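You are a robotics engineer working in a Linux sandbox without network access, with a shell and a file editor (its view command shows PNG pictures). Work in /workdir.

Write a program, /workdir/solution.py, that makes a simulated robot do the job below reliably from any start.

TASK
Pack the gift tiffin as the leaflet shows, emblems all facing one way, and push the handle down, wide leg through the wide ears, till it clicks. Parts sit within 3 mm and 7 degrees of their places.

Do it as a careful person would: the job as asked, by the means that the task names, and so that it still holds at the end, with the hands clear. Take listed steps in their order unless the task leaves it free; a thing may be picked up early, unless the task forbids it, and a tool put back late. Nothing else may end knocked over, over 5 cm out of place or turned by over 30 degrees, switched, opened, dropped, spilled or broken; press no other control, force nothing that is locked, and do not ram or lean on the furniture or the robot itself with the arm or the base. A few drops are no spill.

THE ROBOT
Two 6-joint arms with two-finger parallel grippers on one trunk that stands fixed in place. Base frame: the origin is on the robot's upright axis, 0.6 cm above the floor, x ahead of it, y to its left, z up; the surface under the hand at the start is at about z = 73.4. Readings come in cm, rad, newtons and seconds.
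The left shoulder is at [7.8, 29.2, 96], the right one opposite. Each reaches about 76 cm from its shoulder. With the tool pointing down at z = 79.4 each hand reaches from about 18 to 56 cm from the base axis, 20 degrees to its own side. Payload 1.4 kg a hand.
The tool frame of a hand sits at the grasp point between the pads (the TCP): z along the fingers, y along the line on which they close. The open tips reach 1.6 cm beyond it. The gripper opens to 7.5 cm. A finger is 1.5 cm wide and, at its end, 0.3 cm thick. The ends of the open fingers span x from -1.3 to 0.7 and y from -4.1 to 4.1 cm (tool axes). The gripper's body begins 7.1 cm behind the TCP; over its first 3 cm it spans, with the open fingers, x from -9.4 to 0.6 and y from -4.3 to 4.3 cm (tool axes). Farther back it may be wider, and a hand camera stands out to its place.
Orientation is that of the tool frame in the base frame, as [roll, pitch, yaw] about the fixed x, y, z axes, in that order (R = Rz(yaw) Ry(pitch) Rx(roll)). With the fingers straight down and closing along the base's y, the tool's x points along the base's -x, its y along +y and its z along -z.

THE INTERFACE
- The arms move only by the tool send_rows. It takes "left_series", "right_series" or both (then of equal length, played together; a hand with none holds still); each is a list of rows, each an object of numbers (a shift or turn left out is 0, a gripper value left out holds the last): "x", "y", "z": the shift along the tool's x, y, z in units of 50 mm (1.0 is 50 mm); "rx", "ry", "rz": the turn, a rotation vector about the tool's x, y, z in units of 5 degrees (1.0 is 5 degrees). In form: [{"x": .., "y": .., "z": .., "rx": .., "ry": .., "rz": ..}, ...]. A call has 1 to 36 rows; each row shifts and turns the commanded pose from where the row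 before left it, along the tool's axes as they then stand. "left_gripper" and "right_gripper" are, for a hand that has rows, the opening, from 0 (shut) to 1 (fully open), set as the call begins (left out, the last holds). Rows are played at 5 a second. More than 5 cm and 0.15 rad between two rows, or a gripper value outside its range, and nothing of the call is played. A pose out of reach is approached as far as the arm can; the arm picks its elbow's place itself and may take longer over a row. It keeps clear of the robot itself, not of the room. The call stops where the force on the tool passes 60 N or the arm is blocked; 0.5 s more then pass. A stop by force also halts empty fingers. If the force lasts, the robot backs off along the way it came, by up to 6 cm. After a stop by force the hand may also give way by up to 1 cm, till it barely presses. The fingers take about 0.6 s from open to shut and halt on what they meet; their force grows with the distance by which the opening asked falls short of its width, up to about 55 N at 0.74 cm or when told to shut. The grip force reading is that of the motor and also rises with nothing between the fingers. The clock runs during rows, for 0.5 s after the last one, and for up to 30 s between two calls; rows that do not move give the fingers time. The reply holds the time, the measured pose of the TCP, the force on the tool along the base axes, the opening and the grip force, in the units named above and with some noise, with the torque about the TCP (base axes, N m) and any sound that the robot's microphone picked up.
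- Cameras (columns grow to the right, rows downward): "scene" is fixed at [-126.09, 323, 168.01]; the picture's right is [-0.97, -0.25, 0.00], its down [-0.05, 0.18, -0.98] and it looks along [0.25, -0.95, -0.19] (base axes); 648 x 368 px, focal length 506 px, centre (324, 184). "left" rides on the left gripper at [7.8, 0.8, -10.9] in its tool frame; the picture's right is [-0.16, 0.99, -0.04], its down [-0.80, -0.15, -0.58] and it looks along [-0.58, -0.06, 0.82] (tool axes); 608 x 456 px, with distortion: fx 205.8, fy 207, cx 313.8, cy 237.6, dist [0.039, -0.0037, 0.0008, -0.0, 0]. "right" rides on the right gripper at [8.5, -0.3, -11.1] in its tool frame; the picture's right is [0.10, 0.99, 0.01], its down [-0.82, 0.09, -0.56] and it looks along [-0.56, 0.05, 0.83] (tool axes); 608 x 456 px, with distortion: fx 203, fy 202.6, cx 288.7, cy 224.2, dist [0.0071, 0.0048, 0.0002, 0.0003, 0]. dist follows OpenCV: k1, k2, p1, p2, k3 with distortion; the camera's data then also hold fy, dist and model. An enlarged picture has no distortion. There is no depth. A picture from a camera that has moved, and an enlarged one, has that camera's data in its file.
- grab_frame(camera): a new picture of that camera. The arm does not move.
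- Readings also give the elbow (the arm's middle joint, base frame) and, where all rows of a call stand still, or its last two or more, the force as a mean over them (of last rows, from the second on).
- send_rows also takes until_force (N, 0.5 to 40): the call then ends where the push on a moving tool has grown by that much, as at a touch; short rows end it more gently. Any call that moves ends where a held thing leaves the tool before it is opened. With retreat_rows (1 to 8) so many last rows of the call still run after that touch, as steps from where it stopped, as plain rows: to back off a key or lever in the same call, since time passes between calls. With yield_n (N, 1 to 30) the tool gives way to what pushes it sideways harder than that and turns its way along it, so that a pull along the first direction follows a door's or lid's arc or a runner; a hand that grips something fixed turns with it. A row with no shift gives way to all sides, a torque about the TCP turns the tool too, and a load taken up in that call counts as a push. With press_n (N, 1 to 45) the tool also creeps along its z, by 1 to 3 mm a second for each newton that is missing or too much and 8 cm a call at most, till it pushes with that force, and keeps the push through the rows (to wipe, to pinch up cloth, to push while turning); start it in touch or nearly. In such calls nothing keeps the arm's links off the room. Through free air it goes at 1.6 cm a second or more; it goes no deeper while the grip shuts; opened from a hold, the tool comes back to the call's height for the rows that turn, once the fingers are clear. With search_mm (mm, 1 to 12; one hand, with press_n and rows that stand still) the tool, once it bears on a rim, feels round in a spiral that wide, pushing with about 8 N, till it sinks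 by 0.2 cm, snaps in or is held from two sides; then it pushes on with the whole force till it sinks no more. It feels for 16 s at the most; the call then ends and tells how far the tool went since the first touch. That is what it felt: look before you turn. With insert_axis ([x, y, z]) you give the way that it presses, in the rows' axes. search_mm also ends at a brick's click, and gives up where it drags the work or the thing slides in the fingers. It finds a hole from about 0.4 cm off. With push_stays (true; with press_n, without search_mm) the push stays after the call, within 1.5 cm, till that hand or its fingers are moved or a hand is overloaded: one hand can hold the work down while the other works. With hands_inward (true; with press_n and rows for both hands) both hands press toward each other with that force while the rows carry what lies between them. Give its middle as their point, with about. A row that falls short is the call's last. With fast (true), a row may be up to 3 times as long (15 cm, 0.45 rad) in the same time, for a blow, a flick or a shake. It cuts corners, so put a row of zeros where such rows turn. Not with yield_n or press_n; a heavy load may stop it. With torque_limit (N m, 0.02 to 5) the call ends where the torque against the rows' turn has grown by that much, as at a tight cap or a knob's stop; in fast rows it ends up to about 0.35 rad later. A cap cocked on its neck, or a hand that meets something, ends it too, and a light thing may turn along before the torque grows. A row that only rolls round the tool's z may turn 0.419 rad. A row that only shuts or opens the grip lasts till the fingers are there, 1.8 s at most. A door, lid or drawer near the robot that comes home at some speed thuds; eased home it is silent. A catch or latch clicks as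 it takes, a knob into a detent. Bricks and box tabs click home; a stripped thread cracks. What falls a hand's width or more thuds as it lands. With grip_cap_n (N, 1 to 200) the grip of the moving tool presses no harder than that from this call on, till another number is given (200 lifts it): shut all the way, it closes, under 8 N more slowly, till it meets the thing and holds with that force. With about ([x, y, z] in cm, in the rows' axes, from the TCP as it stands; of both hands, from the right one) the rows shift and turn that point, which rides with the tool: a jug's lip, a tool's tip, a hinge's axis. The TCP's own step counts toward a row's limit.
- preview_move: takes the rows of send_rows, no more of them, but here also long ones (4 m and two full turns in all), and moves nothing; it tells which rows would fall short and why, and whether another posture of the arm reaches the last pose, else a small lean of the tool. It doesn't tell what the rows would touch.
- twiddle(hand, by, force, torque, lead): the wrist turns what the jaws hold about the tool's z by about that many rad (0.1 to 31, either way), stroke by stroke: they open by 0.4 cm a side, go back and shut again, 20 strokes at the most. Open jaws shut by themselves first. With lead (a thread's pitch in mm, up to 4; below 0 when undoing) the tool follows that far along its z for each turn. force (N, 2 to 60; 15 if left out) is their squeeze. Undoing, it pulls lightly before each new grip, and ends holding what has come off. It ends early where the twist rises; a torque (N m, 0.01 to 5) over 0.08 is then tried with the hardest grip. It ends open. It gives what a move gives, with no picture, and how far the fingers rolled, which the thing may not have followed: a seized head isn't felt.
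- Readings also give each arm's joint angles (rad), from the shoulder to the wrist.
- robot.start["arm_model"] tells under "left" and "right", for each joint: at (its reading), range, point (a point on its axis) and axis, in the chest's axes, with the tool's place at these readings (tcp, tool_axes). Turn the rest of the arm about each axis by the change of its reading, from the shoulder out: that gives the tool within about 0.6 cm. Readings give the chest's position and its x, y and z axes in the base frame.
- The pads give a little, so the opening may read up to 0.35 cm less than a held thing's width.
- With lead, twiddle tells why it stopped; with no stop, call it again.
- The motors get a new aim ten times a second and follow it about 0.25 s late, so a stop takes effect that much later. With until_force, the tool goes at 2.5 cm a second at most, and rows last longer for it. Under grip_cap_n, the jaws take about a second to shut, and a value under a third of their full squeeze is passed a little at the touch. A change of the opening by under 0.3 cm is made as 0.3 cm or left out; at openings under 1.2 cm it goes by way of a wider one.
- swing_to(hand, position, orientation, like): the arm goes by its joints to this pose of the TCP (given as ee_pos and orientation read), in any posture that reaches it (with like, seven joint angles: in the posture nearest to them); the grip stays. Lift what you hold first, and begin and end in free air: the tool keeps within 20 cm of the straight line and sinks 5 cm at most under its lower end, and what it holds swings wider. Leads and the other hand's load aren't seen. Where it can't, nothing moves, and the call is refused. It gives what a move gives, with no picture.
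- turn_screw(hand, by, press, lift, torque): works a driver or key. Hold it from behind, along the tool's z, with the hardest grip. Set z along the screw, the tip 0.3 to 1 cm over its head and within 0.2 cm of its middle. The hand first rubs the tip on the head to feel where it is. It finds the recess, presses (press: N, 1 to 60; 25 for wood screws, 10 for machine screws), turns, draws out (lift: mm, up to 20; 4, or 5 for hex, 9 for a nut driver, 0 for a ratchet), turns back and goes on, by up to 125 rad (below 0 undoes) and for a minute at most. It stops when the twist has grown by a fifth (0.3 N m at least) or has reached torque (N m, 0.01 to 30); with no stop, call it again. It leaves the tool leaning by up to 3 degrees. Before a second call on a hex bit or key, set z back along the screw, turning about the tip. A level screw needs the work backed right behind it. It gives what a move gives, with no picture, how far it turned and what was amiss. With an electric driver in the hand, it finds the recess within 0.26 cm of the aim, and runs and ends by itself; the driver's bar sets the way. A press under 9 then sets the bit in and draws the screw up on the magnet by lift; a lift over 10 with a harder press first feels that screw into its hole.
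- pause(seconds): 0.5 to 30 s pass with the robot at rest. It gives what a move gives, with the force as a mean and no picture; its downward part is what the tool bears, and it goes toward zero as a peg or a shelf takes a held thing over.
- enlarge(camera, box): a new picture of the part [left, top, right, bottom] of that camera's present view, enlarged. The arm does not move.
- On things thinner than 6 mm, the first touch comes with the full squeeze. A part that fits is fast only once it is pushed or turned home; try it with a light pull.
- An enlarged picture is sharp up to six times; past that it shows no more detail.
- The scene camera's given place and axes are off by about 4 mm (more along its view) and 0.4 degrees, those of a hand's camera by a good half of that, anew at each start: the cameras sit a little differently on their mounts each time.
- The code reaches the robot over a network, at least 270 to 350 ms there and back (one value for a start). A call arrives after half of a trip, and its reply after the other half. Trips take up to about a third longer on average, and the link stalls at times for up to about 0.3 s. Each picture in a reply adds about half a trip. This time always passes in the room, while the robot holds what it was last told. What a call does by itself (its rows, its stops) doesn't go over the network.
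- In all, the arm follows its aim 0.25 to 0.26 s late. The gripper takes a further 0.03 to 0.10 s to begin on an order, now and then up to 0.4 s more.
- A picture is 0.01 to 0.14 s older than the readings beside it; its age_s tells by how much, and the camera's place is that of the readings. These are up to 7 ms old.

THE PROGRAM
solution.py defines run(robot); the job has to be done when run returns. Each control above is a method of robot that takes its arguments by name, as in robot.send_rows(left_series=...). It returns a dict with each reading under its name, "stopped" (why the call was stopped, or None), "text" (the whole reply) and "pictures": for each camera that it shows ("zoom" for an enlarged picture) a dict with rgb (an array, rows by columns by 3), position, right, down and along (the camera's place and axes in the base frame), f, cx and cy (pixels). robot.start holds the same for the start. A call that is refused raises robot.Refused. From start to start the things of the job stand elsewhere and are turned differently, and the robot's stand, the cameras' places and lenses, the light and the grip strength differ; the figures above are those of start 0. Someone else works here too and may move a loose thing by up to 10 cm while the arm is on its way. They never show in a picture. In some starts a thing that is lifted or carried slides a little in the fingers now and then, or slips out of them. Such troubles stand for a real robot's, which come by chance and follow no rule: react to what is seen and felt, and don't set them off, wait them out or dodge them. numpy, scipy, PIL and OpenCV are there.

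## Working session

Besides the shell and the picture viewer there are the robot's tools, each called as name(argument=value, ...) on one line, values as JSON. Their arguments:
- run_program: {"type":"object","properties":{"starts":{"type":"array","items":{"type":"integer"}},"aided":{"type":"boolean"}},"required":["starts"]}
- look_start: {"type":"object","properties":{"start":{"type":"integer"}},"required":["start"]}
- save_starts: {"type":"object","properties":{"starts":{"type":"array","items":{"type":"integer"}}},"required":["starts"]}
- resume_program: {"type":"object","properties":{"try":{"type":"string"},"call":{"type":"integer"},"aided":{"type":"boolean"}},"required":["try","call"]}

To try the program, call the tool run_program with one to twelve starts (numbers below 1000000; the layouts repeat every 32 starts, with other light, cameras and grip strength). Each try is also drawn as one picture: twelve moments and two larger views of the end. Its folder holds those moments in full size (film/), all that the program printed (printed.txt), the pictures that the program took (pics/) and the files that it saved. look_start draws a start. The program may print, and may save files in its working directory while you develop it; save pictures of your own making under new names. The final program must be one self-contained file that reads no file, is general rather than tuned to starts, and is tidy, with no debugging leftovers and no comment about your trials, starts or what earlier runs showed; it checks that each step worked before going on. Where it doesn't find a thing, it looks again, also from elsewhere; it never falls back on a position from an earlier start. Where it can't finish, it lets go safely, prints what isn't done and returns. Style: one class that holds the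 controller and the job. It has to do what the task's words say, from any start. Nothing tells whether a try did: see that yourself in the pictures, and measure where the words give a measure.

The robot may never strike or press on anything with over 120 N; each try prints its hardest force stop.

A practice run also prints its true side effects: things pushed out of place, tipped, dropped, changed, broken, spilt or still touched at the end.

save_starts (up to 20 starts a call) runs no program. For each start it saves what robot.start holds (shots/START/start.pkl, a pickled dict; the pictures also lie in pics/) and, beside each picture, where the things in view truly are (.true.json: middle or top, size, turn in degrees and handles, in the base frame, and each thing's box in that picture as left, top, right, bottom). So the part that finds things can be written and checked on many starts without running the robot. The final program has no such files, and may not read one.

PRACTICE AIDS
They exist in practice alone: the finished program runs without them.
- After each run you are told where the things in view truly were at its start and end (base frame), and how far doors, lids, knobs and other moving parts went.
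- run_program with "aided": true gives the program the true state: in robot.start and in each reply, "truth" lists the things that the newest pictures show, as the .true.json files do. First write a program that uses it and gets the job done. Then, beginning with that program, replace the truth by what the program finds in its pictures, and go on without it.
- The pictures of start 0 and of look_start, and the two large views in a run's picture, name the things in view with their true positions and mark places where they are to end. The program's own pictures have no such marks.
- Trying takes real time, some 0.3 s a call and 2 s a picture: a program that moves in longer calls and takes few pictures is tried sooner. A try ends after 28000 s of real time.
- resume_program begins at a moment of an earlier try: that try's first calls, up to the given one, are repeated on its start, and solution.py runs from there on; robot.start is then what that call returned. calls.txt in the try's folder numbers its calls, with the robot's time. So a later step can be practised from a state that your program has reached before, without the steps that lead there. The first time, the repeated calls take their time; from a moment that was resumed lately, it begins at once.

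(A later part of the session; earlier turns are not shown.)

```bash
cd /workdir; cat src/d_parts.py src/e_vision.py src/f_room.py
```

```text
def tin_shape(height, foot, ear_bottom, lid=()):
    """A tin with its narrow ear toward +x; its emblem then faces -y."""
    ear_top = height - 0.525
    ears = [(1, 1.07), (-1, 1.46)]
    solids = [lathe([(4.67, foot), (4.67, height - 0.02)]),
              *[block([4.66 * side, 5.88 * side], [-half, half], [ear_bottom, ear_top])
                for side, half in ears],
              lathe([(4.05, 0), (4.27, 0.22), (4.27, foot + 0.1)]), *lid]
    mouths = [(block([4.81 * side, 5.735 * side], [0.14 - half, half - 0.14], [ear_top])[[0, 1, 3, 2]],
               index) for index, (side, half) in enumerate(ears, 1)]
    paint = lathe([(4.67, z) for z in np.linspace(1.1, height - 0.8, 5)])
    return make_shape(solids, None if lid else (4.52, height - 0.1), mouths, kind="tin", height=height,
                      middle=[0, 0, 0.7 * height], paint=paint, facing=unit(paint * [1, 1, 0]),
                      turns=np.arange(-90, 90, 3) * DEG,
                      posts=[(0, 4.7, height), (4.9, 1.7, ear_top), (-4.9, 1.7, ear_top)])


def tub_shape():
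    body = lathe([(2.66, 0), (2.745, 2.35), (2.745, 2.95), (2.6, 3.1)])
    return make_shape([body], kind="tub", height=3.1, middle=[0, 0, 2], turns=None,
                      paint=lathe([(1.9, 3.1), (2.25, 3.1)]), facing=[0, 0, 1],
                      posts=[(0, 2.75, 3.1)])


def lid_shape():
    solids = [lathe([(4.64, 0.55), (4.64, 0.6), (3.0, 1.15), (0.9, 1.5)]),
              lathe([(1.03, 1.82), (1.03, 2.71), (0.69, 3.0)], 24),
              lathe([(4.05, 0), (4.27, 0.22), (4.27, 0.6)])]
    return make_shape(solids, kind="lid", height=3.0, middle=[0, 0, 1], turns=None,
                      paint=lathe([(2.7, 1.2), (3.7, 0.9)]), facing=[0, 0, 1],
                      posts=[(0, 4.65, 1.2), (0, 1.05, 3.0)])


def handle_shape():
    """The handle standing on its tips, with its narrow leg toward +x."""
    barrel = lathe([(0.66, -4.1), (0.91, -3.7), (1.0, 0), (0.91, 3.7), (0.66, 4.1)], 24)
    solids = [barrel[:, ::-1] + [0, 0, BAR],
              block([-5.42, 5.42], [-0.375, 0.375], [BAR - 0.12, BAR + 0.12])]
    for side, half in ((1, 0.48), (-1, 0.87)):
        sections = [(0.175, 0), (half, 1.25), (half, 14.2), (0.375, BAR - 0.12)]
        solids.append(np.vstack([block([5.13 * side, 5.42 * side], [-y, y], [z])
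                                 for y, z in sections]))
    return make_shape(solids, kind="handle", height=BAR + 1, middle=[0, 0, BAR], turns=np.zeros(1),
                      paint=block(np.linspace(-3.4, 3.4, 30), [0], [BAR]), facing=[0, 0, 1],
                      posts=[(x, 1.4, BAR + 1) for x in (-4.6, -2.3, 0, 2.3, 4.6)])


def closed_shape(offset, level):
    """The top tin with the lid on it."""
    lid = [corners + [*offset, level] for corners in LID.solids[:2]]
    return tin_shape(4.8, 0.52, 3.08, lid)


def gripper_solids(opening):
    """Both fingers and the gripper's body, in the tool's frame."""
    rings = [block([back, 0.6], [opening / 2, opening / 2 + thick], [z]) for z, back, thick in FINGER]
    pieces = [np.r_[a, b] * [1, side, 1] for a, b in zip(rings, rings[1:]) for side in (1, -1)]
    return pieces + [block([-9.4, 0.6], [-5.2, 5.2], [-7.1, -13])]


BAR = 15.5
FINGER = [(TIP, -0.53, 0.26), (-1.2, -2.68, 0.77), (-3.4, -4.9, 1.5), (-6.0, -9.4, 2.4),
          (-7.1, -9.4, 2.4)]
DEEP_TIN, FLAT_TIN = tin_shape(7.5, 0.21, 5.135), tin_shape(4.8, 0.52, 3.08)
TUB, LID, HANDLE = tub_shape(), lid_shape(), handle_shape()
FINGERTIPS = make_shape(gripper_solids(FULL_OPENING)[:2], middle=[0, 0, 0], turns=None)

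# Middle and spread of each paint, as tint_of() gives it.
COLOURS = {"green": ([-0.30, 0.09, -0.68], [0.11, 0.08, 0.25]),
           "teal": ([-0.48, 0.03, -0.45], [0.14, 0.08, 0.25]),
           "yellow": ([0.13, 0.48, -0.44], [0.07, 0.18, 0.25]),
           "red": ([0.48, -0.07, -0.68], [0.17, 0.11, 0.25]),
           "brown": ([0.33, 0.11, -0.80], [0.08, 0.13, 0.20]),
           "blue": ([-0.42, -0.61, -0.65], [0.13, 0.12, 0.22]),
           "pink": ([0.30, -0.23, 0.00], [0.07, 0.10, 0.18]),
           "wood": ([0.27, 0.27, -0.45], [0.07, 0.13, 0.22])}

# The leaflet's steps: each part, its paint, and how high it sits in the frame of the tin before it.
STEPS = [("deep tin", DEEP_TIN, "green", 0.0),
         ("first choco tub", TUB, "brown", 0.5),
         ("second choco tub", TUB, "brown", 3.6),
         ("yellow tin", FLAT_TIN, "yellow", 6.98),
         ("cheese tub", TUB, "blue", 0.5),
         ("red tin", FLAT_TIN, "red", 4.28),
         ("jam tub", TUB, "pink", 0.5),
         ("lid", LID, "teal", 4.28),
         ("handle", HANDLE, "wood", -5.65)]
STAND_FLOOR, STAND_TOP = 0.95, 4.1


# ---------------------------------------------------------------- Pictures

def make_view(picture):
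    """A picture as brightness and two colour differences; `clear` marks what is not covered."""
    rgb = np.asarray(picture["rgb"], np.float32)
    red, green, blue = cv2.split(np.sqrt(rgb / max(float(np.percentile(rgb, 80)), 40.0) + 0.03))
    image = cv2.merge([(red + green + blue) / 3, red - green, (red + green) / 2 - blue])
    return Record(rgb=rgb, image=cv2.GaussianBlur(image, (0, 0), 0.8), focal=picture["f"],
                  centre=np.array([picture["cx"], picture["cy"]]) - 0.5,
                  clear=np.pad(np.ones(np.subtract(rgb.shape[:2], 8), np.uint8), 4))


def camera_of(picture):
    axes = Rotation.from_matrix(np.c_[picture["right"], picture["down"], picture["along"]])
    return from_vector([*picture["position"], *axes.as_rotvec()])


def project(view, points):
    return points[..., :2] / np.maximum(points[..., 2:], 0.5) * view.focal + view.centre


def pixels_at(image, pixels):
    column, row = np.moveaxis(np.rint(pixels).astype(int), -1, 0)
    return image[row.clip(0, image.shape[0] - 1), column.clip(0, image.shape[1] - 1)]


def area_of(view, solids, margin):
    """The pixels that convex solids, given in the camera's frame, cover with a margin in cm."""
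    area = np.zeros_like(view.clear)
    for corners in solids:
        if corners[:, 2].max() > 1:
            hull = cv2.convexHull(project(view, corners).astype(np.int32))
            width = int(2 * abs(margin) * view.focal / max(corners[:, 2].mean(), 8)) + 1
            cv2.fillConvexPoly(area, hull, 1)
            cv2.polylines(area, [hull], True, int(margin > 0), width)
    return area


def hidden_by(planes, points, eye):
    near = points @ planes[:, :3].T + planes[:, 3] - 0.04
    far = planes[:, :3] @ eye + planes[:, 3] - 0.04
    share = near / np.where(near == far, 1e-9, near - far)
    enter = np.where(near > 0, np.where(far > 0, 2, share), 0).max(axis=1)
    leave = np.where((near <= 0) & (far > 0), share, 1).min(axis=1)
    return enter < leave


def outline(view, shape, pose, above):
    """The edges that a shape shows above a height of its own, and where they lie in the view."""
    eye = inv(pose)[:3, 3]
    facing = np.einsum("nij,nj->ni", shape.faces, unit(eye - shape.points))
    contour = facing.prod(axis=1) < 0
    crease = (facing.min(axis=1) > 0.15) & (shape.faces.prod(axis=1).sum(axis=1) < 0.3)
    below = shape.rim[1] - 0.3 if shape.rim else np.inf
    heights = shape.points[:, 2]
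    keep = np.flatnonzero((contour | crease) & (heights > above) & (heights < below))
    for index, planes in enumerate(shape.planes):
        others = keep[shape.solid[keep] != index]
        keep = np.setdiff1d(keep, others[hidden_by(planes, shape.points[others], eye)])
    points, tangents, solid = shape.points[keep], shape.tangents[keep], shape.solid[keep]
    weight = np.where(contour[keep], 1.0, 0.5)
    if shape.rim:
        ring = lathe([shape.rim], 96)
        along = unit(np.cross([0, 0, 1], ring))
        across = unit(np.cross(along, eye - ring))
        across *= np.c_[0.095 * norm(across[:, :2], axis=1) + 0.08 * abs(across[:, 2])]
        points = np.r_[points, ring + across, ring - across]
        tangents = np.r_[tangents, along, -along]
        solid, weight = np.r_[solid, [-1] * 192], np.r_[weight, [1.0] * 192]
    seen = apply(pose, points)
    pixels = project(view, seen)
    along = unit(project(view, apply(pose, points + 0.01 * tangents)) - pixels)
    return Record(points=points, seen=seen, pixels=pixels, along=along, solid=solid,
                  across=along[:, ::-1] * [-1, 1], dark=solid < 0,
                  weight=weight * norm(np.cross(tangents, unit(eye - points)), axis=1))


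def edge_field(image):
    """For each pixel, the doubled direction of its edge and the direction of rising brightness."""
    image = cv2.GaussianBlur(image, (0, 0), 0.7)
    gx, gy = cv2.Sobel(image, -1, 1, 0) / 8, cv2.Sobel(image, -1, 0, 1) / 8
    xx, yy, xy = (gx * gx).sum(axis=2), (gy * gy).sum(axis=2), (gx * gy).sum(axis=2)
    energy = xx + yy + 0.02**2
    return np.dstack([(xx - yy) / energy, 2 * xy / energy,
                      gx[..., 0] / np.sqrt(energy), gy[..., 0] / np.sqrt(energy)])


def edge_pattern(across, dark):
    """What edge_field() holds on an edge with the given normal, or on the side of a dark band."""
    x, y = across.T
    return np.where(np.c_[dark], np.c_[0 * across, across], np.c_[x*x - y*y, 2*x*y, 0 * across])


def slide_outline(view, shape, poses, reach, above):
    """Each pose slid across the view to where its outline fits best; the best ones first."""
    depths = apply(poses, shape.middle)[:, 0, 2]
    cell = max(1.0, 0.11 * view.focal / depths.mean())
    small = [cv2.resize(image, None, fx=1 / cell, fy=1 / cell, interpolation=cv2.INTER_AREA)
             for image in (view.image, view.clear)]
    span = int(reach * view.focal / depths.mean() / cell) + 1
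    field = np.pad(edge_field(small[0]) * small[1][..., None], [[2 * span], [2 * span], [0]])
    found = []
    for pose, depth in zip(poses, depths):
        edges = outline(view, shape, pose, above)
        cells = np.rint((edges.pixels + 0.5) / cell - 0.5).astype(int) + span
        pattern = np.float32(edge_pattern(edges.across, edges.dark) * np.c_[edges.weight])
        inside = ((cells >= 0) & (cells < np.add(small[1].shape[::-1], 2 * span))).all(axis=1)
        score = np.zeros((2 * span + 1, 2 * span + 1), np.float32)
        for (x, y), wanted in zip(cells[inside], pattern[inside]):
            score += field[y:y + 2 * span + 1, x:x + 2 * span + 1] @ wanted
        offset = np.subtract(cv2.minMaxLoc(score)[3], span) * cell * depth / view.focal
        found.append((score.max() / edges.weight.sum(), shift(*offset) @ pose))
    return [pose for _, pose in sorted(found, key=lambda entry: -entry[0])]


def nearest_edges(view, edges, spread):
    """For each point of an outline, the pixels across it to a picture edge, and how sure it is."""
    steps = np.arange(-int(2.5 * spread) - 4, int(2.5 * spread) + 5.0)
    line = edges.pixels[:, None] + edges.across[:, None] * steps[:, None]
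    profile = np.mean([cv2.remap(view.image, np.float32(line + side * edges.along[:, None]), None,
                                 cv2.INTER_LINEAR, borderMode=cv2.BORDER_REPLICATE)
                       for side in (-3, -1.5, 0, 1.5, 3)], axis=0)
    slope = gaussian_filter1d(profile, 1.0, axis=1, order=1, mode="nearest")
    size = norm(slope, axis=2)
    before, here, after = size[:, :-2], size[:, 1:-1], size[:, 2:]
    peak = (here > before) & (here >= after) & (here > 0.006)
    peak &= ~np.c_[edges.dark] | (slope[:, 1:-1, 0] > 0)
    merit = peak * here / (here + 0.03) * np.exp(-0.5 * (steps[1:-1] / spread)**2)
    best = np.arange(len(merit)), merit.argmax(axis=1)
    before, here, after, peak = before[best], here[best], after[best], peak[best]
    fraction = 0.5 * (before - after) / np.minimum(before - 2 * here + after, -1e-9)
    return steps[1:-1][best[1]] + peak * fraction, peak * here / (here + 0.015)


def snap_outline(view, shape, pose, above, doubt, spreads=(0.2, 0.14, 0.1, 0.07, 0.05, 0.04, 0.04)):
    """Draws an outline onto the picture's edges; doubt is how far it may turn about each axis."""
    first = pose
    for spread in spreads:
        edges = outline(view, shape, pose, above)
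        zoom = view.focal / np.maximum(edges.seen[:, 2], 3)
        width = max(1.5, spread * zoom.mean())
        offset, sure = nearest_edges(view, edges, width)
        shown = edges.weight * pixels_at(view.clear, edges.pixels)
        rays = (edges.pixels - view.centre) / view.focal
        normals = np.c_[edges.across, -(edges.across * rays).sum(axis=1)]
        miss = offset / zoom / norm(normals, axis=1).clip(1)
        normals = unit(normals) @ pose[:3, :3]
        slopes = np.c_[normals, np.cross(edges.points, normals)]
        spring = np.r_[[0.02] * 3, (2.5 * spread / np.array(doubt))**2]
        back, step = difference(inv(pose) @ first, np.eye(4)), np.zeros(6)
        for _ in range(5):
            weight = sure * shown / (1 + ((miss - slopes @ step) * 2 * zoom / width)**2)**2
            information = slopes.T @ (slopes * weight[:, None])
            step = np.linalg.solve(information + np.diag(spring),
                                   slopes.T @ (weight * miss) + spring * back)
        pose = pose @ from_vector(step)
    close = np.exp(-((miss - slopes @ step) / np.maximum(0.06, 1.4 / zoom))**4)
    met = shown * close * (sure > 0)
    return Record(pose=pose, information=information / 0.12**2, merit=(met - 0.45 * shown).sum(),
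                  support=met.sum() / max(shown.sum(), 1), shown=shown.sum() / edges.weight.sum())


def fit_shape(view, shape, guesses, reach, lean, above, rough=False):
    """The best fit of a shape within reach of any guessed pose, leaning about that far from it.

    Unless rough, a shape with a wide and a narrow end is also tried turned. The result's `lead`
    then tells how much better it fits than its `reverse`, which is turned half round.
    """
    def nearer(pose, distances):
        return shift(*np.outer(unit(apply(pose, shape.middle)[0]), distances)) @ pose

    def best(poses):
        doubt = lean, lean, 0.001 if shape.turns is None else 0.1
        return max((snap_outline(view, shape, pose, above, doubt) for pose in poses),
                   key=lambda fit: fit.merit)

    stride = 0.015 * norm(apply(guesses[0], shape.middle))
    count = int(np.clip(reach / stride / 2, 1, 3))
    distances = 2 * stride * np.arange(-count, count + 1)
    poses = np.concatenate([nearer(pose, distances) for pose in guesses])
    pose = slide_outline(view, shape, poses, reach, above)[0]
    poses = slide_outline(view, shape, nearer(pose, stride * np.arange(-2, 3)), 0.5, above)
    if rough:
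        return best(poses[:1])
    fit = best([best([*poses[:3], guesses[0]]).pose])
    if shape.turns is not None:
        poses = slide_outline(view, shape, fit.pose @ turn(Z, shape.turns), 0, above)[:3]
        fit, reverse = sorted((best(np.array([fit.pose, *poses]) @ turn(Z, half))
                               for half in (0, np.pi)), key=lambda fit: -fit.merit)
        fit.lead, fit.reverse = fit.merit - reverse.merit, reverse
    return fit


def paint_of(view, shape, pose):
    """The median colour of a shape's painted surface, or None where too little of it shows."""
    pixels = project(view, apply(pose, shape.paint))
    facing = (unit(inv(pose)[:3, 3] - shape.paint) * shape.facing).sum(axis=1)
    shown = (facing > max(0.1, 0.6 * facing.max())) & (pixels_at(view.clear, pixels) > 0)
    return np.median(pixels_at(view.rgb, pixels[shown]), axis=0) if shown.sum() > 7 else None


def tint_of(rgb, table):
    """Red over green, green over blue and brightness, as logarithms and against the table's."""
    logs = np.log((rgb + 5) / (table + 5))
    return logs @ np.array([[1, 0, 1 / 3], [-1, 1, 1 / 3], [0, -1, 1 / 3]])


def unlikeness(tint, colour):
    """How far a tint is from a colour, in units of that colour's spread; greys are far from all."""
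    middle, spread = COLOURS[colour]
    return norm((tint - middle) / spread, axis=-1) + 9 * (norm(tint[..., :2], axis=-1) < 0.11)


# ---------------------------------------------------------------- Room to move

BEAM_MIDDLE, BEAM_HALF = np.array([4.0, 0.0, 82.0]), np.array([12.5, 42.5, 3.5])
HOVER = 4.5
CARRY = 6.0
PARKING = {"left": 50 * DEG, "right": -40 * DEG}

# Hand, heading and tilt in degrees; the first five show the whole table.
LOOKOUTS = [("left", -15, 0), ("left", -10, 28), ("left", 50, 15), ("right", 25, 28),
            ("right", 15, 0), ("right", -15, 18), ("right", 40, 42), ("left", -30, 40),
            ("left", 20, 35), ("left", 20, -5), ("left", 70, 30)]


def hand_balls(opening, camera):
    """Balls that cover the hand and its camera: x, y, z and radius in the tool's frame."""
    fingers = [(x, side * (opening + thick) / 2, z, thick / 2) for z, back, thick in FINGER[:4]
               for x in np.linspace(back + thick / 2, 0.6 - thick / 2, int(2 - back / 2.5))
               for side in (1, -1)]
    body = [(x, y, -9.0, 2.8) for x in (-7.3, -1.7) for y in (-3.3, 3.3)]
    wrist = [(-4.4, 0, -13, 3.4), (-4.4, 0, -18, 4.0), (-4.4, 0, -24, 4.5)]
    return np.array(fingers + body + wrist + [(3, 0, -13, 1.0), (*apply(camera, [0, 0, -2])[0], 2.2)])


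def clearance(room, balls, poses):
    """For each pose, the least gap between the balls that ride on it and the room.

    The room holds upright posts (x, y, radius, top), a floor, the robot's beam, and a fence round
    the parts that slopes outward like the leaflet behind it.
    """
    points, radii = apply(poses, balls[:, :3]).astype(np.float32), balls[:, 3]
    x, y, z = np.moveaxis(points, -1, 0)
    beyond = (points[..., :2] @ room.fence[:, :2].T + room.fence[:, 2]).max(axis=-1)
    gaps = np.minimum(z - room.floor, 7.5 + 0.5 * (z - room.table) - beyond)
    gaps = np.minimum(gaps, norm((abs(points - BEAM_MIDDLE) - BEAM_HALF).clip(0), axis=-1))
    for post_x, post_y, radius, top in room.posts:
        aside, over = np.hypot(x - post_x, y - post_y) - radius, z - top
        gaps = np.minimum(gaps, np.hypot(aside.clip(0), over.clip(0)) + np.maximum(aside, over).clip(None, 0))
    return (gaps - radii).min(axis=-1)


def grasps_of(shape, scale, depth, tilts):
    """Tool poses in a part's frame, as [way to hold it, turn about a round part], and their costs."""
    def pinch(tilt, contact):
        ahead = contact * np.tan(tilt - 20 * DEG)
        rise = 0.6 * abs(np.sin(tilt)) - 0.2
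        return shift(ahead, 0, shape.height * scale - depth + rise) @ pointing(0, tilt) @ shift(z=-TIP)

    tilts = np.array(tilts) * DEG
    if shape.kind == "handle":
        tilt, side, half = grid(tilts, [1, -1], [0, np.pi])
        poses = shift(z=BAR * scale) @ turn(X, side * tilt) @ pointing(half, 0) @ shift(0.3, 0, depth - TIP)
        return poses[:, None], ((tilt - 50 * DEG) / (15 * DEG))**2
    if shape.kind == "tin":
        angle, half, side, tilt = grid([0, 44, 60, 75, 90, 105, 120, 136], [0, 180], [1, -1], tilts)
        wall = turn(Z, (angle + half) * DEG) @ shift(np.where(angle == 0, 5.1, 4.48) * scale)
        poses = wall @ turn(Z, side * 90 * DEG) @ pinch(tilt, depth)
        near_ear = np.where(angle == 0, 1.5, ((angle - 90) / 45)**4)
        return poses[:, None], ((tilt - 18 * DEG) / (20 * DEG))**2 + near_ear
    poses = turn(Z, np.arange(24) * 15 * DEG) @ pinch(tilts, depth / 2)[:, None]
    return poses, ((tilts - 20 * DEG) / (15 * DEG))**2


def finger_stop(tool, opening, tin, scale):
    """How far above a pose, given in a tin's frame, the fingers' backs come to the tin's rim."""
    z, back, thick = np.transpose(FINGER[::-1])
    along = np.arange(-6, TIP, 0.05)
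    edges = [np.c_[x, side * (opening / 2 + np.interp(along, z, thick)), along]
             for x in (np.full_like(along, 0.6), np.interp(along, z, back)) for side in (1, -1)]
    points = apply(tool, np.vstack(edges))
    return tin.height * scale - points[norm(points[:, :2], axis=1) > 4.42 * scale - 0.12, 2].min()
```

```bash
cd /workdir; sed -n 1,420p src/g_job.py
```

```text
# ---------------------------------------------------------------- The job

# What may be wrong at first: log of the parts' size, the table's height, and for each arm its
# joint zeros, the joints' sag for each cm of overhang, its base and its camera's seat.
ARM_DOUBT = [0.015, 0.02, 0.015, 0.05, 0.05, 0.05, 1e-6, 3e-4, 2e-4, 1e-4, 1e-4, 1e-4,
             1.0, 1.0, 1.0, 0.05, 0.05, 0.05, 0.005, 0.005, 0.005]
MODEL_DOUBT = np.array([0.03, 1.2] + 2 * ARM_DOUBT)
CAMERA_WANDER = np.array([0.05, 0.05, 0.07, 0.002, 0.002, 0.002])


class TiffinPacker:
    """Drives both arms through the job. A step that goes wrong raises RuntimeError."""

    def __init__(self, robot):
        self.robot, self.reading = robot, robot.start
        self.model = np.zeros(len(MODEL_DOUBT))
        self.spots, self.sightings, self.misfit = [], [], 0.0
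        self.things = [Record(name=name, shape=shape, colour=colour, level=level, pose=None,
                              spot=None, lost=True, lead=0.0, packed=False,
                              rest=STAND_FLOOR if shape is HANDLE else 0.0)
                       for name, shape, colour, level in STEPS]
        self.stand = None
        self.footing = []
        self.clicked = False
        self.arms = []
        for index, name in enumerate(SHOULDERS):
            tool = self.read_tool(name)
            joints = solve_joints(name, tool)[0]
            lens = robot.start["pictures"][name]
            camera = inv(tool) @ camera_of(lens)
            self.arms.append(Record(
                name=name, wanted=joints, command=joints, lead=np.zeros(6), lens=make_view(lens),
                given_camera=camera, camera=camera, table_colour=None, opening=FULL_OPENING,
                load=None, hold=None, parked=False, columns=2 + 21 * index + np.arange(21)))

    # ------------------------------------------------------------ Calibration

    @property
    def scale(self):
        return np.exp(self.model[0])

    @property
    def table(self):
        return 74.0 + self.model[1]

    def read_tool(self, name):
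        rotation = Rotation.from_euler("xyz", self.reading[name + "_orientation"]).as_rotvec()
        return from_vector([*self.reading[name + "_ee_pos"], *rotation])

    def true_frames(self, arm, joints):
        zeros, sag, base, _ = np.split(self.model[arm.columns], [6, 12, 15])
        joints = joints + zeros + sag * overhangs(arm.name, joints)
        return shift(*base) @ np.array(joint_frames(arm.name, joints))

    def joints_for(self, arm, tool):
        """The joint readings at which the tool truly has this pose, and their slack."""
        zeros, sag, base, _ = np.split(self.model[arm.columns], [6, 12, 15])
        tool = shift(*-base) @ tool
        offsets = zeros + sag * overhangs(arm.name, solve_joints(arm.name, tool, zeros)[0])
        return solve_joints(arm.name, tool, offsets)

    def tool(self, arm):
        return self.true_frames(arm, solve_joints(arm.name, self.read_tool(arm.name))[0])[-1]

    def aim(self, arm):
        return self.true_frames(arm, arm.wanted)[-1]

    def camera_seat(self, arm):
        return from_vector(self.model[arm.columns[15:]]) @ arm.camera

    def linearised(self, sighting):
        """Where a sighting puts its part, the slopes by the model, and the arm's and fit's noise."""
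        frames = self.true_frames(sighting.arm, sighting.joints)
        camera = frames[-1] @ self.camera_seat(sighting.arm)
        pose = camera @ stretched(sighting.pose, self.scale)
        swings = motion_slopes(frames, pose[:3, 3])
        joints = np.transpose([swings[k][:, 3 + axis] for k, (_, axis) in enumerate(LINKS)])
        sag = joints * overhangs(sighting.arm.name, sighting.joints)
        ray = np.r_[(pose - camera)[:3, 3], 0, 0, 0]
        wander = motion_slopes([camera], pose[:3, 3])[0] * CAMERA_WANDER
        axes = np.kron(np.eye(2), pose[:3, :3])
        noise = axes @ sighting.covariance @ axes.T + np.outer(ray, ray) * 0.003**2
        return pose, np.c_[ray, joints, sag, np.eye(6, 3), swings[-1]], wander @ wander.T, noise

    def adjust(self):
        """One least-squares step on the model and the spots where parts stood; gives the misfit."""
        count = len(self.model)
        terms = [(np.arange(count), np.eye(count), self.model, np.diag(MODEL_DOUBT**2))]
        for index, spot in enumerate(self.spots):
            spot.columns = count + 6 * index + np.arange(6)
            if spot.rest is not None:
                height = spot.rest * self.scale
                miss = [spot.pose[2, 3] - self.table - height, -spot.pose[1, 2], spot.pose[0, 2]]
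                slopes = np.c_[[-height, 0, 0], [-1, 0, 0], np.eye(3)]
                terms.append(([0, 1, *spot.columns[2:5]], slopes, miss, np.diag(spot.play)**2))
        for sighting in self.sightings:
            spot = self.spots[sighting.spot]
            pose, slopes, wander, noise = self.linearised(sighting)
            miss = difference(pose, spot.pose)
            spot.latest = displaced(spot.pose, wander @ np.linalg.solve(wander + noise, miss))
            terms.append(([0, *sighting.arm.columns, *spot.columns], np.c_[slopes, -np.eye(6)],
                          miss, wander + noise))
        step, misfit = least_squares(terms, count + 6 * len(self.spots))
        self.model = self.model + step[:count]
        for spot in self.spots:
            spot.pose = displaced(spot.pose, step[spot.columns])
        return misfit

    def record(self, view, thing, fit):
        """Adds a sighting at the part's last spot or else at a new one; False if neither fits."""
        loose = thing.shape.kind == "handle"
        fresh = Record(pose=view.camera @ stretched(fit.pose, self.scale), rest=thing.rest,
                       play=[0.15, 0.04, 0.04] if loose else [0.04, 0.003, 0.003])
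        covariance = inv(fit.information + np.eye(6)) + np.diag([0.0] * 3 + [0.004**2] * 3)
        for spot in [len(self.spots)] if thing.spot is None else [thing.spot, len(self.spots)]:
            before = copy.deepcopy((self.model, self.spots))
            if spot == len(self.spots):
                self.spots.append(fresh)
            self.sightings.append(Record(arm=view.arm, joints=view.joints, spot=spot, pose=fit.pose,
                                         covariance=covariance))
            misfit = [self.adjust() for _ in range(3)][-1]
            if misfit < self.misfit + 40:
                self.misfit, thing.spot, thing.lost = misfit, spot, False
                for other in self.things:
                    if other.spot is not None:
                        other.pose = self.spots[other.spot].latest
                if thing.rest in (0, STAND_FLOOR):
                    self.footing.append(spot)
                if thing.rest == STAND_FLOOR:
                    self.stand = spot
                view.camera = self.true_frames(view.arm, view.joints)[-1] @ self.camera_seat(view.arm)
                return True
            self.model, self.spots = before
            self.sightings.pop()
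        return False

    # ------------------------------------------------------------ Seeing

    def solids_of(self, thing, pose):
        return [apply(pose, corners * self.scale) for corners in thing.shape.solids]

    def picture(self, arm, solids=None, margin=1.0):
        """A new view from a hand: all that it sees, or enlarged round the given solids."""
        size = np.array(arm.lens.clear.shape[::-1])
        low, high = 0 * size, size
        if solids is not None:
            points = apply(inv(self.tool(arm) @ self.camera_seat(arm)), np.vstack(solids))
            low = project(arm.lens, points - [margin, margin, 0]).min(axis=0).clip(0, size - 80)
            high = project(arm.lens, points + [margin, margin, 0]).max(axis=0).clip(low + 80, size)
        reply = self.robot.enlarge(camera=arm.name, box=[int(edge) for edge in (*low, *high)])
        view = make_view(reply["pictures"]["zoom"])
        tool = camera_of(reply["pictures"]["zoom"]) @ inv(arm.given_camera)
        view.arm, view.joints = arm, solve_joints(arm.name, tool)[0]
        view.camera = self.true_frames(arm, view.joints)[-1] @ self.camera_seat(arm)
        return view

    def seat_camera(self, arm):
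        """Finds the camera's true place on its hand by the fingertips, and the table's colour."""
        view = self.picture(arm, [apply(self.tool(arm), tip) for tip in FINGERTIPS.solids])
        fit = fit_shape(view, FINGERTIPS, [inv(arm.given_camera)], 1.0, 0.001, -1.1)
        error = (arm.given_camera @ fit.pose)[:3, 3]
        if fit.support > 0.6 and norm(error) < 1.3:
            arm.camera = shift(*-error) @ arm.given_camera
        lens = self.uncovered(Record(**vars(arm.lens), arm=arm))
        pixels = project(lens, apply(inv(view.camera), block(range(35, 58), range(-15, 30), [self.table])))
        arm.table_colour = np.median(pixels_at(lens.rgb, pixels[pixels_at(lens.clear, pixels) > 0]), axis=0)

    def uncovered(self, view, thing=None, pose=None):
        """The view without what the fingers cover, and what covers a part at the given pose."""
        to_camera = inv(self.camera_seat(view.arm))
        opening = self.reading[view.arm.name + "_gripper_width"]
        covered = area_of(view, [apply(to_camera, piece) for piece in gripper_solids(opening)], 0.2)
        for other in self.things if thing else []:
            if other is thing or other.lost or other.packed and other.shape is TUB:
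                continue
            mine, theirs = inv(view.camera) @ pose, inv(view.camera) @ other.pose
            inside = (inv(theirs) @ mine)[:3, 3] / self.scale
            if other.packed and norm(inside[:2]) < 2.5 and thing.shape is not HANDLE:
                if thing.shape is TUB and 0 < inside[2] < other.shape.height - TUB.height:
                    mouth = lathe([(4.42, other.shape.height)]) * self.scale
                    covered |= 1 - area_of(view, [apply(theirs, mouth)], -0.1)
            elif other is view.arm.load or (norm(apply(theirs, other.shape.middle))
                                            < norm(apply(mine, thing.shape.middle))):
                covered |= area_of(view, self.solids_of(other, theirs), 0.15)
        return Record(**{**vars(view), "clear": view.clear & (1 - covered)})

    def match(self, view, thing, guesses, reach, lean, rough=False):
        """Fits a part near the guessed poses; None unless its outline and its paint are there."""
        view = self.uncovered(view, thing, guesses[0])
        above = STAND_TOP - thing.rest + 0.2 if thing.rest == STAND_FLOOR else -1.0
        if thing.shape.kind == "tin" and thing.rest != 0 and thing is not view.arm.load:
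            above = 0.8
        poses = stretched(inv(view.camera) @ guesses, 1 / self.scale)
        if apply(poses[0], thing.shape.middle)[0, 2] < 6:
            return None
        fit = fit_shape(view, thing.shape, poses, reach, lean, above, rough)
        if fit.shown < 0.35 or fit.support < (0.45 if rough else 0.6):
            return None
        if thing.lost:
            paint = paint_of(view, thing.shape, fit.pose)
            if paint is None or fit.shown < 0.6:
                return None
            tint = tint_of(paint, view.arm.table_colour)
            rivals = [unlikeness(tint, other.colour) for other in self.things
                      if other.shape.kind == thing.shape.kind]
            if unlikeness(tint, thing.colour) > min(*rivals, 4.5):
                return None
        if thing.shape.turns is not None and not rough:
            agrees = fit.pose[:3, 0] @ poses[0][:3, 0]
            earlier = 0.0 if thing.lost or abs(agrees) < 0.9 else np.sign(agrees) * min(thing.lead, 40)
            thing.lead = abs(fit.lead + earlier)
            return fit if fit.lead + earlier >= 0 else fit.reverse
        return fit

    def measure(self, view, thing, guess=None, reach=1.5):
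        """Measures a standing part in a view; False if it is not there."""
        unsure = sum(sighting.arm is view.arm for sighting in self.sightings) < 3
        lean = 0.06 if unsure or thing.rest in (None, STAND_FLOOR) else 0.015
        guess = thing.pose if guess is None else guess
        fit = self.match(view, thing, [guess], 4.5 if unsure and not thing.lost else reach, lean)
        return fit is not None and self.record(view, thing, fit)

    def measure_load(self, view, reach):
        arm = view.arm
        guess = view.camera @ inv(self.camera_seat(arm)) @ arm.hold
        fit = self.match(view, arm.load, [guess], reach, 0.08)
        if fit is None:
            raise RuntimeError(f"the {arm.load.name} is not seen in the fingers")
        arm.hold = self.camera_seat(arm) @ stretched(fit.pose, self.scale)
        arm.load.pose = view.camera @ stretched(fit.pose, self.scale)

    def look(self, arm, *things, reach=1.5):
        """Measures the load and the given parts in one picture; a missing part counts as lost."""
        shown = [*things, arm.load] if arm.load else things
        view = self.picture(arm, [solid for thing in shown for solid in self.solids_of(thing, thing.pose)], reach)
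        if arm.load:
            self.measure_load(view, reach)
        for thing in things:
            if not self.measure(view, thing, reach=reach):
                thing.lost = True
                raise RuntimeError(f"the {thing.name} is not where it was")

    def patches(self, view, thing):
        """Places at which the part would stand, if a patch of its colour in the view were it."""
        paint = thing.shape.paint[:, 2].mean() * self.scale
        foot = self.table + (thing.rest or 0) * self.scale
        xs, ys = np.mgrid[8:84:0.4, -60:95:0.4]
        points = np.dstack([xs, ys, np.full_like(xs, foot + paint)])
        tint = tint_of(cv2.GaussianBlur(view.rgb, (0, 0), 1.0), view.arm.table_colour)
        alike = (unlikeness(tint, thing.colour) < 3) & (self.uncovered(view).clear > 0)
        share = pixels_at(alike, project(view, apply(inv(view.camera), points)))
        share = cv2.GaussianBlur(np.float32(share), (0, 0), 4.5)
        share *= np.hypot(xs - 6, abs(ys) - 30) < 76
        for _ in range(8):
            best = np.unravel_index(share.argmax(), share.shape)
            if share[best] < 0.15:
                return
            share[np.hypot(xs - xs[best], ys - ys[best]) < 6] = 0
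            behind = 3.5 * unit(points[best][:2] - view.camera[:2, 3]) * (thing.shape.kind == "tin")
            yield shift(*points[best][:2] + behind, foot)

    def search(self, arm):
        """Looks for all lost parts from where the hand is."""
        view = self.picture(arm)
        for thing in sorted((thing for thing in self.things if thing.lost),
                            key=lambda thing: thing.shape.kind != "tin"):
            yaws = np.arange(0, 180, 15 if thing.shape is HANDLE else 180) * DEG
            fits = [self.match(view, thing, place @ turn(Z, yaws), 3.5, 0.04, rough=True)
                    for place in self.patches(view, thing)]
            for fit in sorted(filter(None, fits), key=lambda fit: -fit.support)[:3]:
                guess = view.camera @ stretched(fit.pose, self.scale)
                taken = any(norm((other.pose - guess)[:2, 3]) < 4.5 for other in self.things
                            if not other.lost and not other.packed and other is not arm.load)
                if not taken and self.measure(self.picture(arm, self.solids_of(thing, guess), 1.5), thing, guess):
                    break
            view.camera = self.true_frames(arm, view.joints)[-1] @ self.camera_seat(arm)

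    def review(self, arm, count):
        """Measures again a few known parts in plain view, far apart, to calibrate the arm."""
        lens = self.uncovered(Record(**vars(arm.lens), arm=arm))
        to_camera = inv(self.tool(arm) @ self.camera_seat(arm))
        plain = [thing for thing in self.things if not thing.lost and thing.shape is not HANDLE
                 and pixels_at(lens.clear, project(lens, self.solids_of(thing, to_camera @ thing.pose)[0])).all()
                 and norm((to_camera @ thing.pose)[:3, 3]) < 60]
        plain.sort(key=lambda thing: (to_camera @ thing.pose)[0, 3])
        chosen = [plain[k] for k in set(np.linspace(0, len(plain) - 1, count).astype(int)) if plain]
        for thing in sorted(chosen, key=lambda thing: thing.shape is TUB):
            self.measure(self.picture(arm, self.solids_of(thing, thing.pose), 4), thing, reach=2.5)

    def survey(self, first=False):
        """Finds every lost part, from one lookout after another."""
        lookouts = [(self.arms[name == "right"], heading * DEG, tilt * DEG) for name, heading, tilt in LOOKOUTS]
        for index, (arm, heading, tilt) in enumerate(lookouts):
            calibrating = first and index < 5
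            if calibrating or any(thing.lost for thing in self.things):
                self.travel(arm, self.perch(arm, heading, tilt))
            if calibrating:
                self.review(arm, 3)
            if any(thing.lost for thing in self.things):
                self.search(arm)
        missing = [thing.name for thing in self.things if thing.lost]
        if missing:
            raise RuntimeError("not found: " + ", ".join(missing))

    # ------------------------------------------------------------ Moving

    def send(self, arm, joints, rest=2, opening=None, **options):
        """Plays joint angles as rows, then stands still for a few rows."""
        joints = np.vstack([arm.command, *joints])
        rows = rows_along(joint_frames(arm.name, joints)[-1]) if len(joints) > 1 else []
        rows += [{"x": 0.0}] * rest
        arm.command, arm.parked = joints[-1], False
        if opening is not None:
            arm.opening = opening
            options[arm.name + "_gripper"] = float(np.clip(opening / FULL_OPENING, 0, 1))
        for first in range(0, len(rows), 36):
            self.reading = self.robot.send_rows(**{arm.name + "_series": rows[first:first + 36]}, **options)
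            if arm.load:
                arm.load.pose = self.tool(arm) @ arm.hold
            self.clicked |= "snap" in str(self.reading.get("heard", ""))
            if self.reading["stopped"] or "out of reach" in self.reading["text"]:
                arm.wanted = arm.command = solve_joints(arm.name, self.read_tool(arm.name))[0]
                arm.lead = np.zeros(6)
                raise RuntimeError(f"the {arm.name} hand stopped: {self.reading['stopped'] or 'out of reach'}")

    def follow(self, arm, poses, **options):
        joints, slack = self.joints_for(arm, poses)
        if slack.min() < -0.03:
            raise RuntimeError(f"a pose is out of the {arm.name} hand's reach")
        arm.wanted = joints[-1]
        self.send(arm, (joints + arm.lead).clip(JOINT_LOW + 0.005, JOINT_HIGH - 0.005), **options)

    def miss(self, arm, goal):
        """How far the load, or else the fingertips, are from where the goal would put them."""
        point = arm.hold if arm.load else shift(z=TIP)
        return difference(goal @ point, self.tool(arm) @ point)

    def step(self, arm, goal, gain=(0.6, 0.6, 0.6, 0, 0, 0), **options):
        """A short straight move that also makes up a share of what the last one missed by."""
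        point = arm.hold if arm.load else shift(z=TIP)
        beyond = displaced(goal @ point, self.miss(arm, self.aim(arm)) * gain) @ inv(point)
        lead = arm.lead + self.joints_for(arm, beyond)[0] - self.joints_for(arm, goal)[0]
        arm.lead = lead / max(1, (abs(lead) / [0.04, 0.06, 0.06, 0.12, 0.1, 0.1]).max())
        self.follow(arm, straight(arm.name, self.aim(arm), goal, pace=0.35), **options)

    def settle(self, arm, goal, within, tries=6, twist=0.03):
        """Steps to a goal until the soft joints have brought the hand there, within cm and twist."""
        for attempt in range(tries):
            miss = self.miss(arm, goal)
            crooked = norm(miss[3:]) > twist and attempt < tries - 3
            if attempt and norm(miss[:3] * [1, 1, 0.5]) < within and not crooked:
                return
            self.step(arm, goal, [0.75] * 3 + [0.9 * crooked] * 3, rest=3)

    def lower(self, arm, goal, heights):
        for height in heights:
            self.step(arm, shift(z=height) @ goal)

    def room(self, without=(), posts=(), floor=0.0):
        """What a hand has to keep clear of, apart from the given parts."""
        posts = [*posts, *[(*base[:2], 6.5, 102.0) for base in SHOULDERS.values()]]
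        for thing in self.things:
            if thing.pose is not None and not any(thing is other for other in without):
                posts += self.posts_of(thing.shape, thing.pose)
        if self.stand is not None:
            blocks = apply(levelled(self.spots[self.stand].pose), block([-5, 0, 5], [0], [0]))
            posts += [(x, y, 4.8, self.table + STAND_TOP * self.scale) for x, y, _ in blocks]
        near = [[6, -60], [6, 60], [30, -50], [30, 45]]
        fence = ConvexHull(near + [self.spots[spot].pose[:2, 3] for spot in self.footing]).equations
        return Record(posts=posts, fence=fence, table=self.table, floor=self.table + floor)

    def posts_of(self, shape, pose):
        tops = [(apply(pose, np.array([x, 0, top]) * self.scale)[0], radius) for x, radius, top in shape.posts]
        return [(x, y, radius * self.scale, z) for (x, y, z), radius in tops]

    def route(self, arm, goal):
        """The shortest clear way to a goal by two corners, above or inward of its ends."""
        room = self.room([arm.load], floor=3.5)
        balls = hand_balls(FULL_OPENING if arm.load is None else self.width(arm), arm.camera)
        if arm.load:
            points = apply(arm.hold, arm.load.shape.points[::11] * self.scale)
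            balls = np.r_[balls, np.c_[points, np.zeros(len(points))]]
        ends = np.array([self.aim(arm), goal])
        gaps, slack = clearance(room, balls, ends), min(self.joints_for(arm, ends)[1].min(), 0.05)

        def leg(start, end):
            poses = straight(arm.name, start, end)
            away = norm(poses[:, None, :3, 3] - ends[:, :3, 3], axis=2)
            wanted = (gaps - 0.3 + 0.15 * away).min(axis=1).clip(None, 2.0)
            clear = (self.joints_for(arm, poses)[1].min() > slack - 0.01
                     and (clearance(room, balls, poses) > wanted).all())
            return poses if clear else None

        def corners(end):
            rise, pull = grid([0, 4, 8, 13, 19, 25], [-8, 0, 5, 12, 24])
            inward = unit(SHOULDERS[arm.name][:2] - end[:2, 3])
            return [corner for corner in shift(*np.outer(inward, pull), rise) @ end
                    if leg(end, corner) is not None]

        def length(way):
            sides = norm(np.diff(np.array(way)[:, :3, 3], axis=0), axis=1)
            return sides.sum() + 2 * (sides > 0.1).sum()

        for way in sorted(itertools.product(ends[:1], corners(ends[0]), corners(goal), [goal]), key=length):
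            if leg(*way[1:3]) is not None:
                return np.concatenate([straight(arm.name, *pair) for pair in zip(way, way[1:])])
        raise RuntimeError(f"the {arm.name} hand finds no clear way")

    def perch(self, arm, heading, tilt):
        """A pose high over the table and near the shoulder."""
        return shift(*SHOULDERS[arm.name]) @ turn(Z, heading) @ shift(28 + 12 * tilt, 0, 3 + 6 * tilt) @ pointing(0, tilt)

    def park(self, arm):
        if not arm.parked:
            self.follow(arm, self.route(arm, self.perch(arm, PARKING[arm.name], 8 * DEG)), rest=0)
            arm.parked = True

    def travel(self, arm, goal, **options):
        self.park(self.arms[arm is self.arms[0]])
        self.follow(arm, self.route(arm, goal), rest=3, **options)
```

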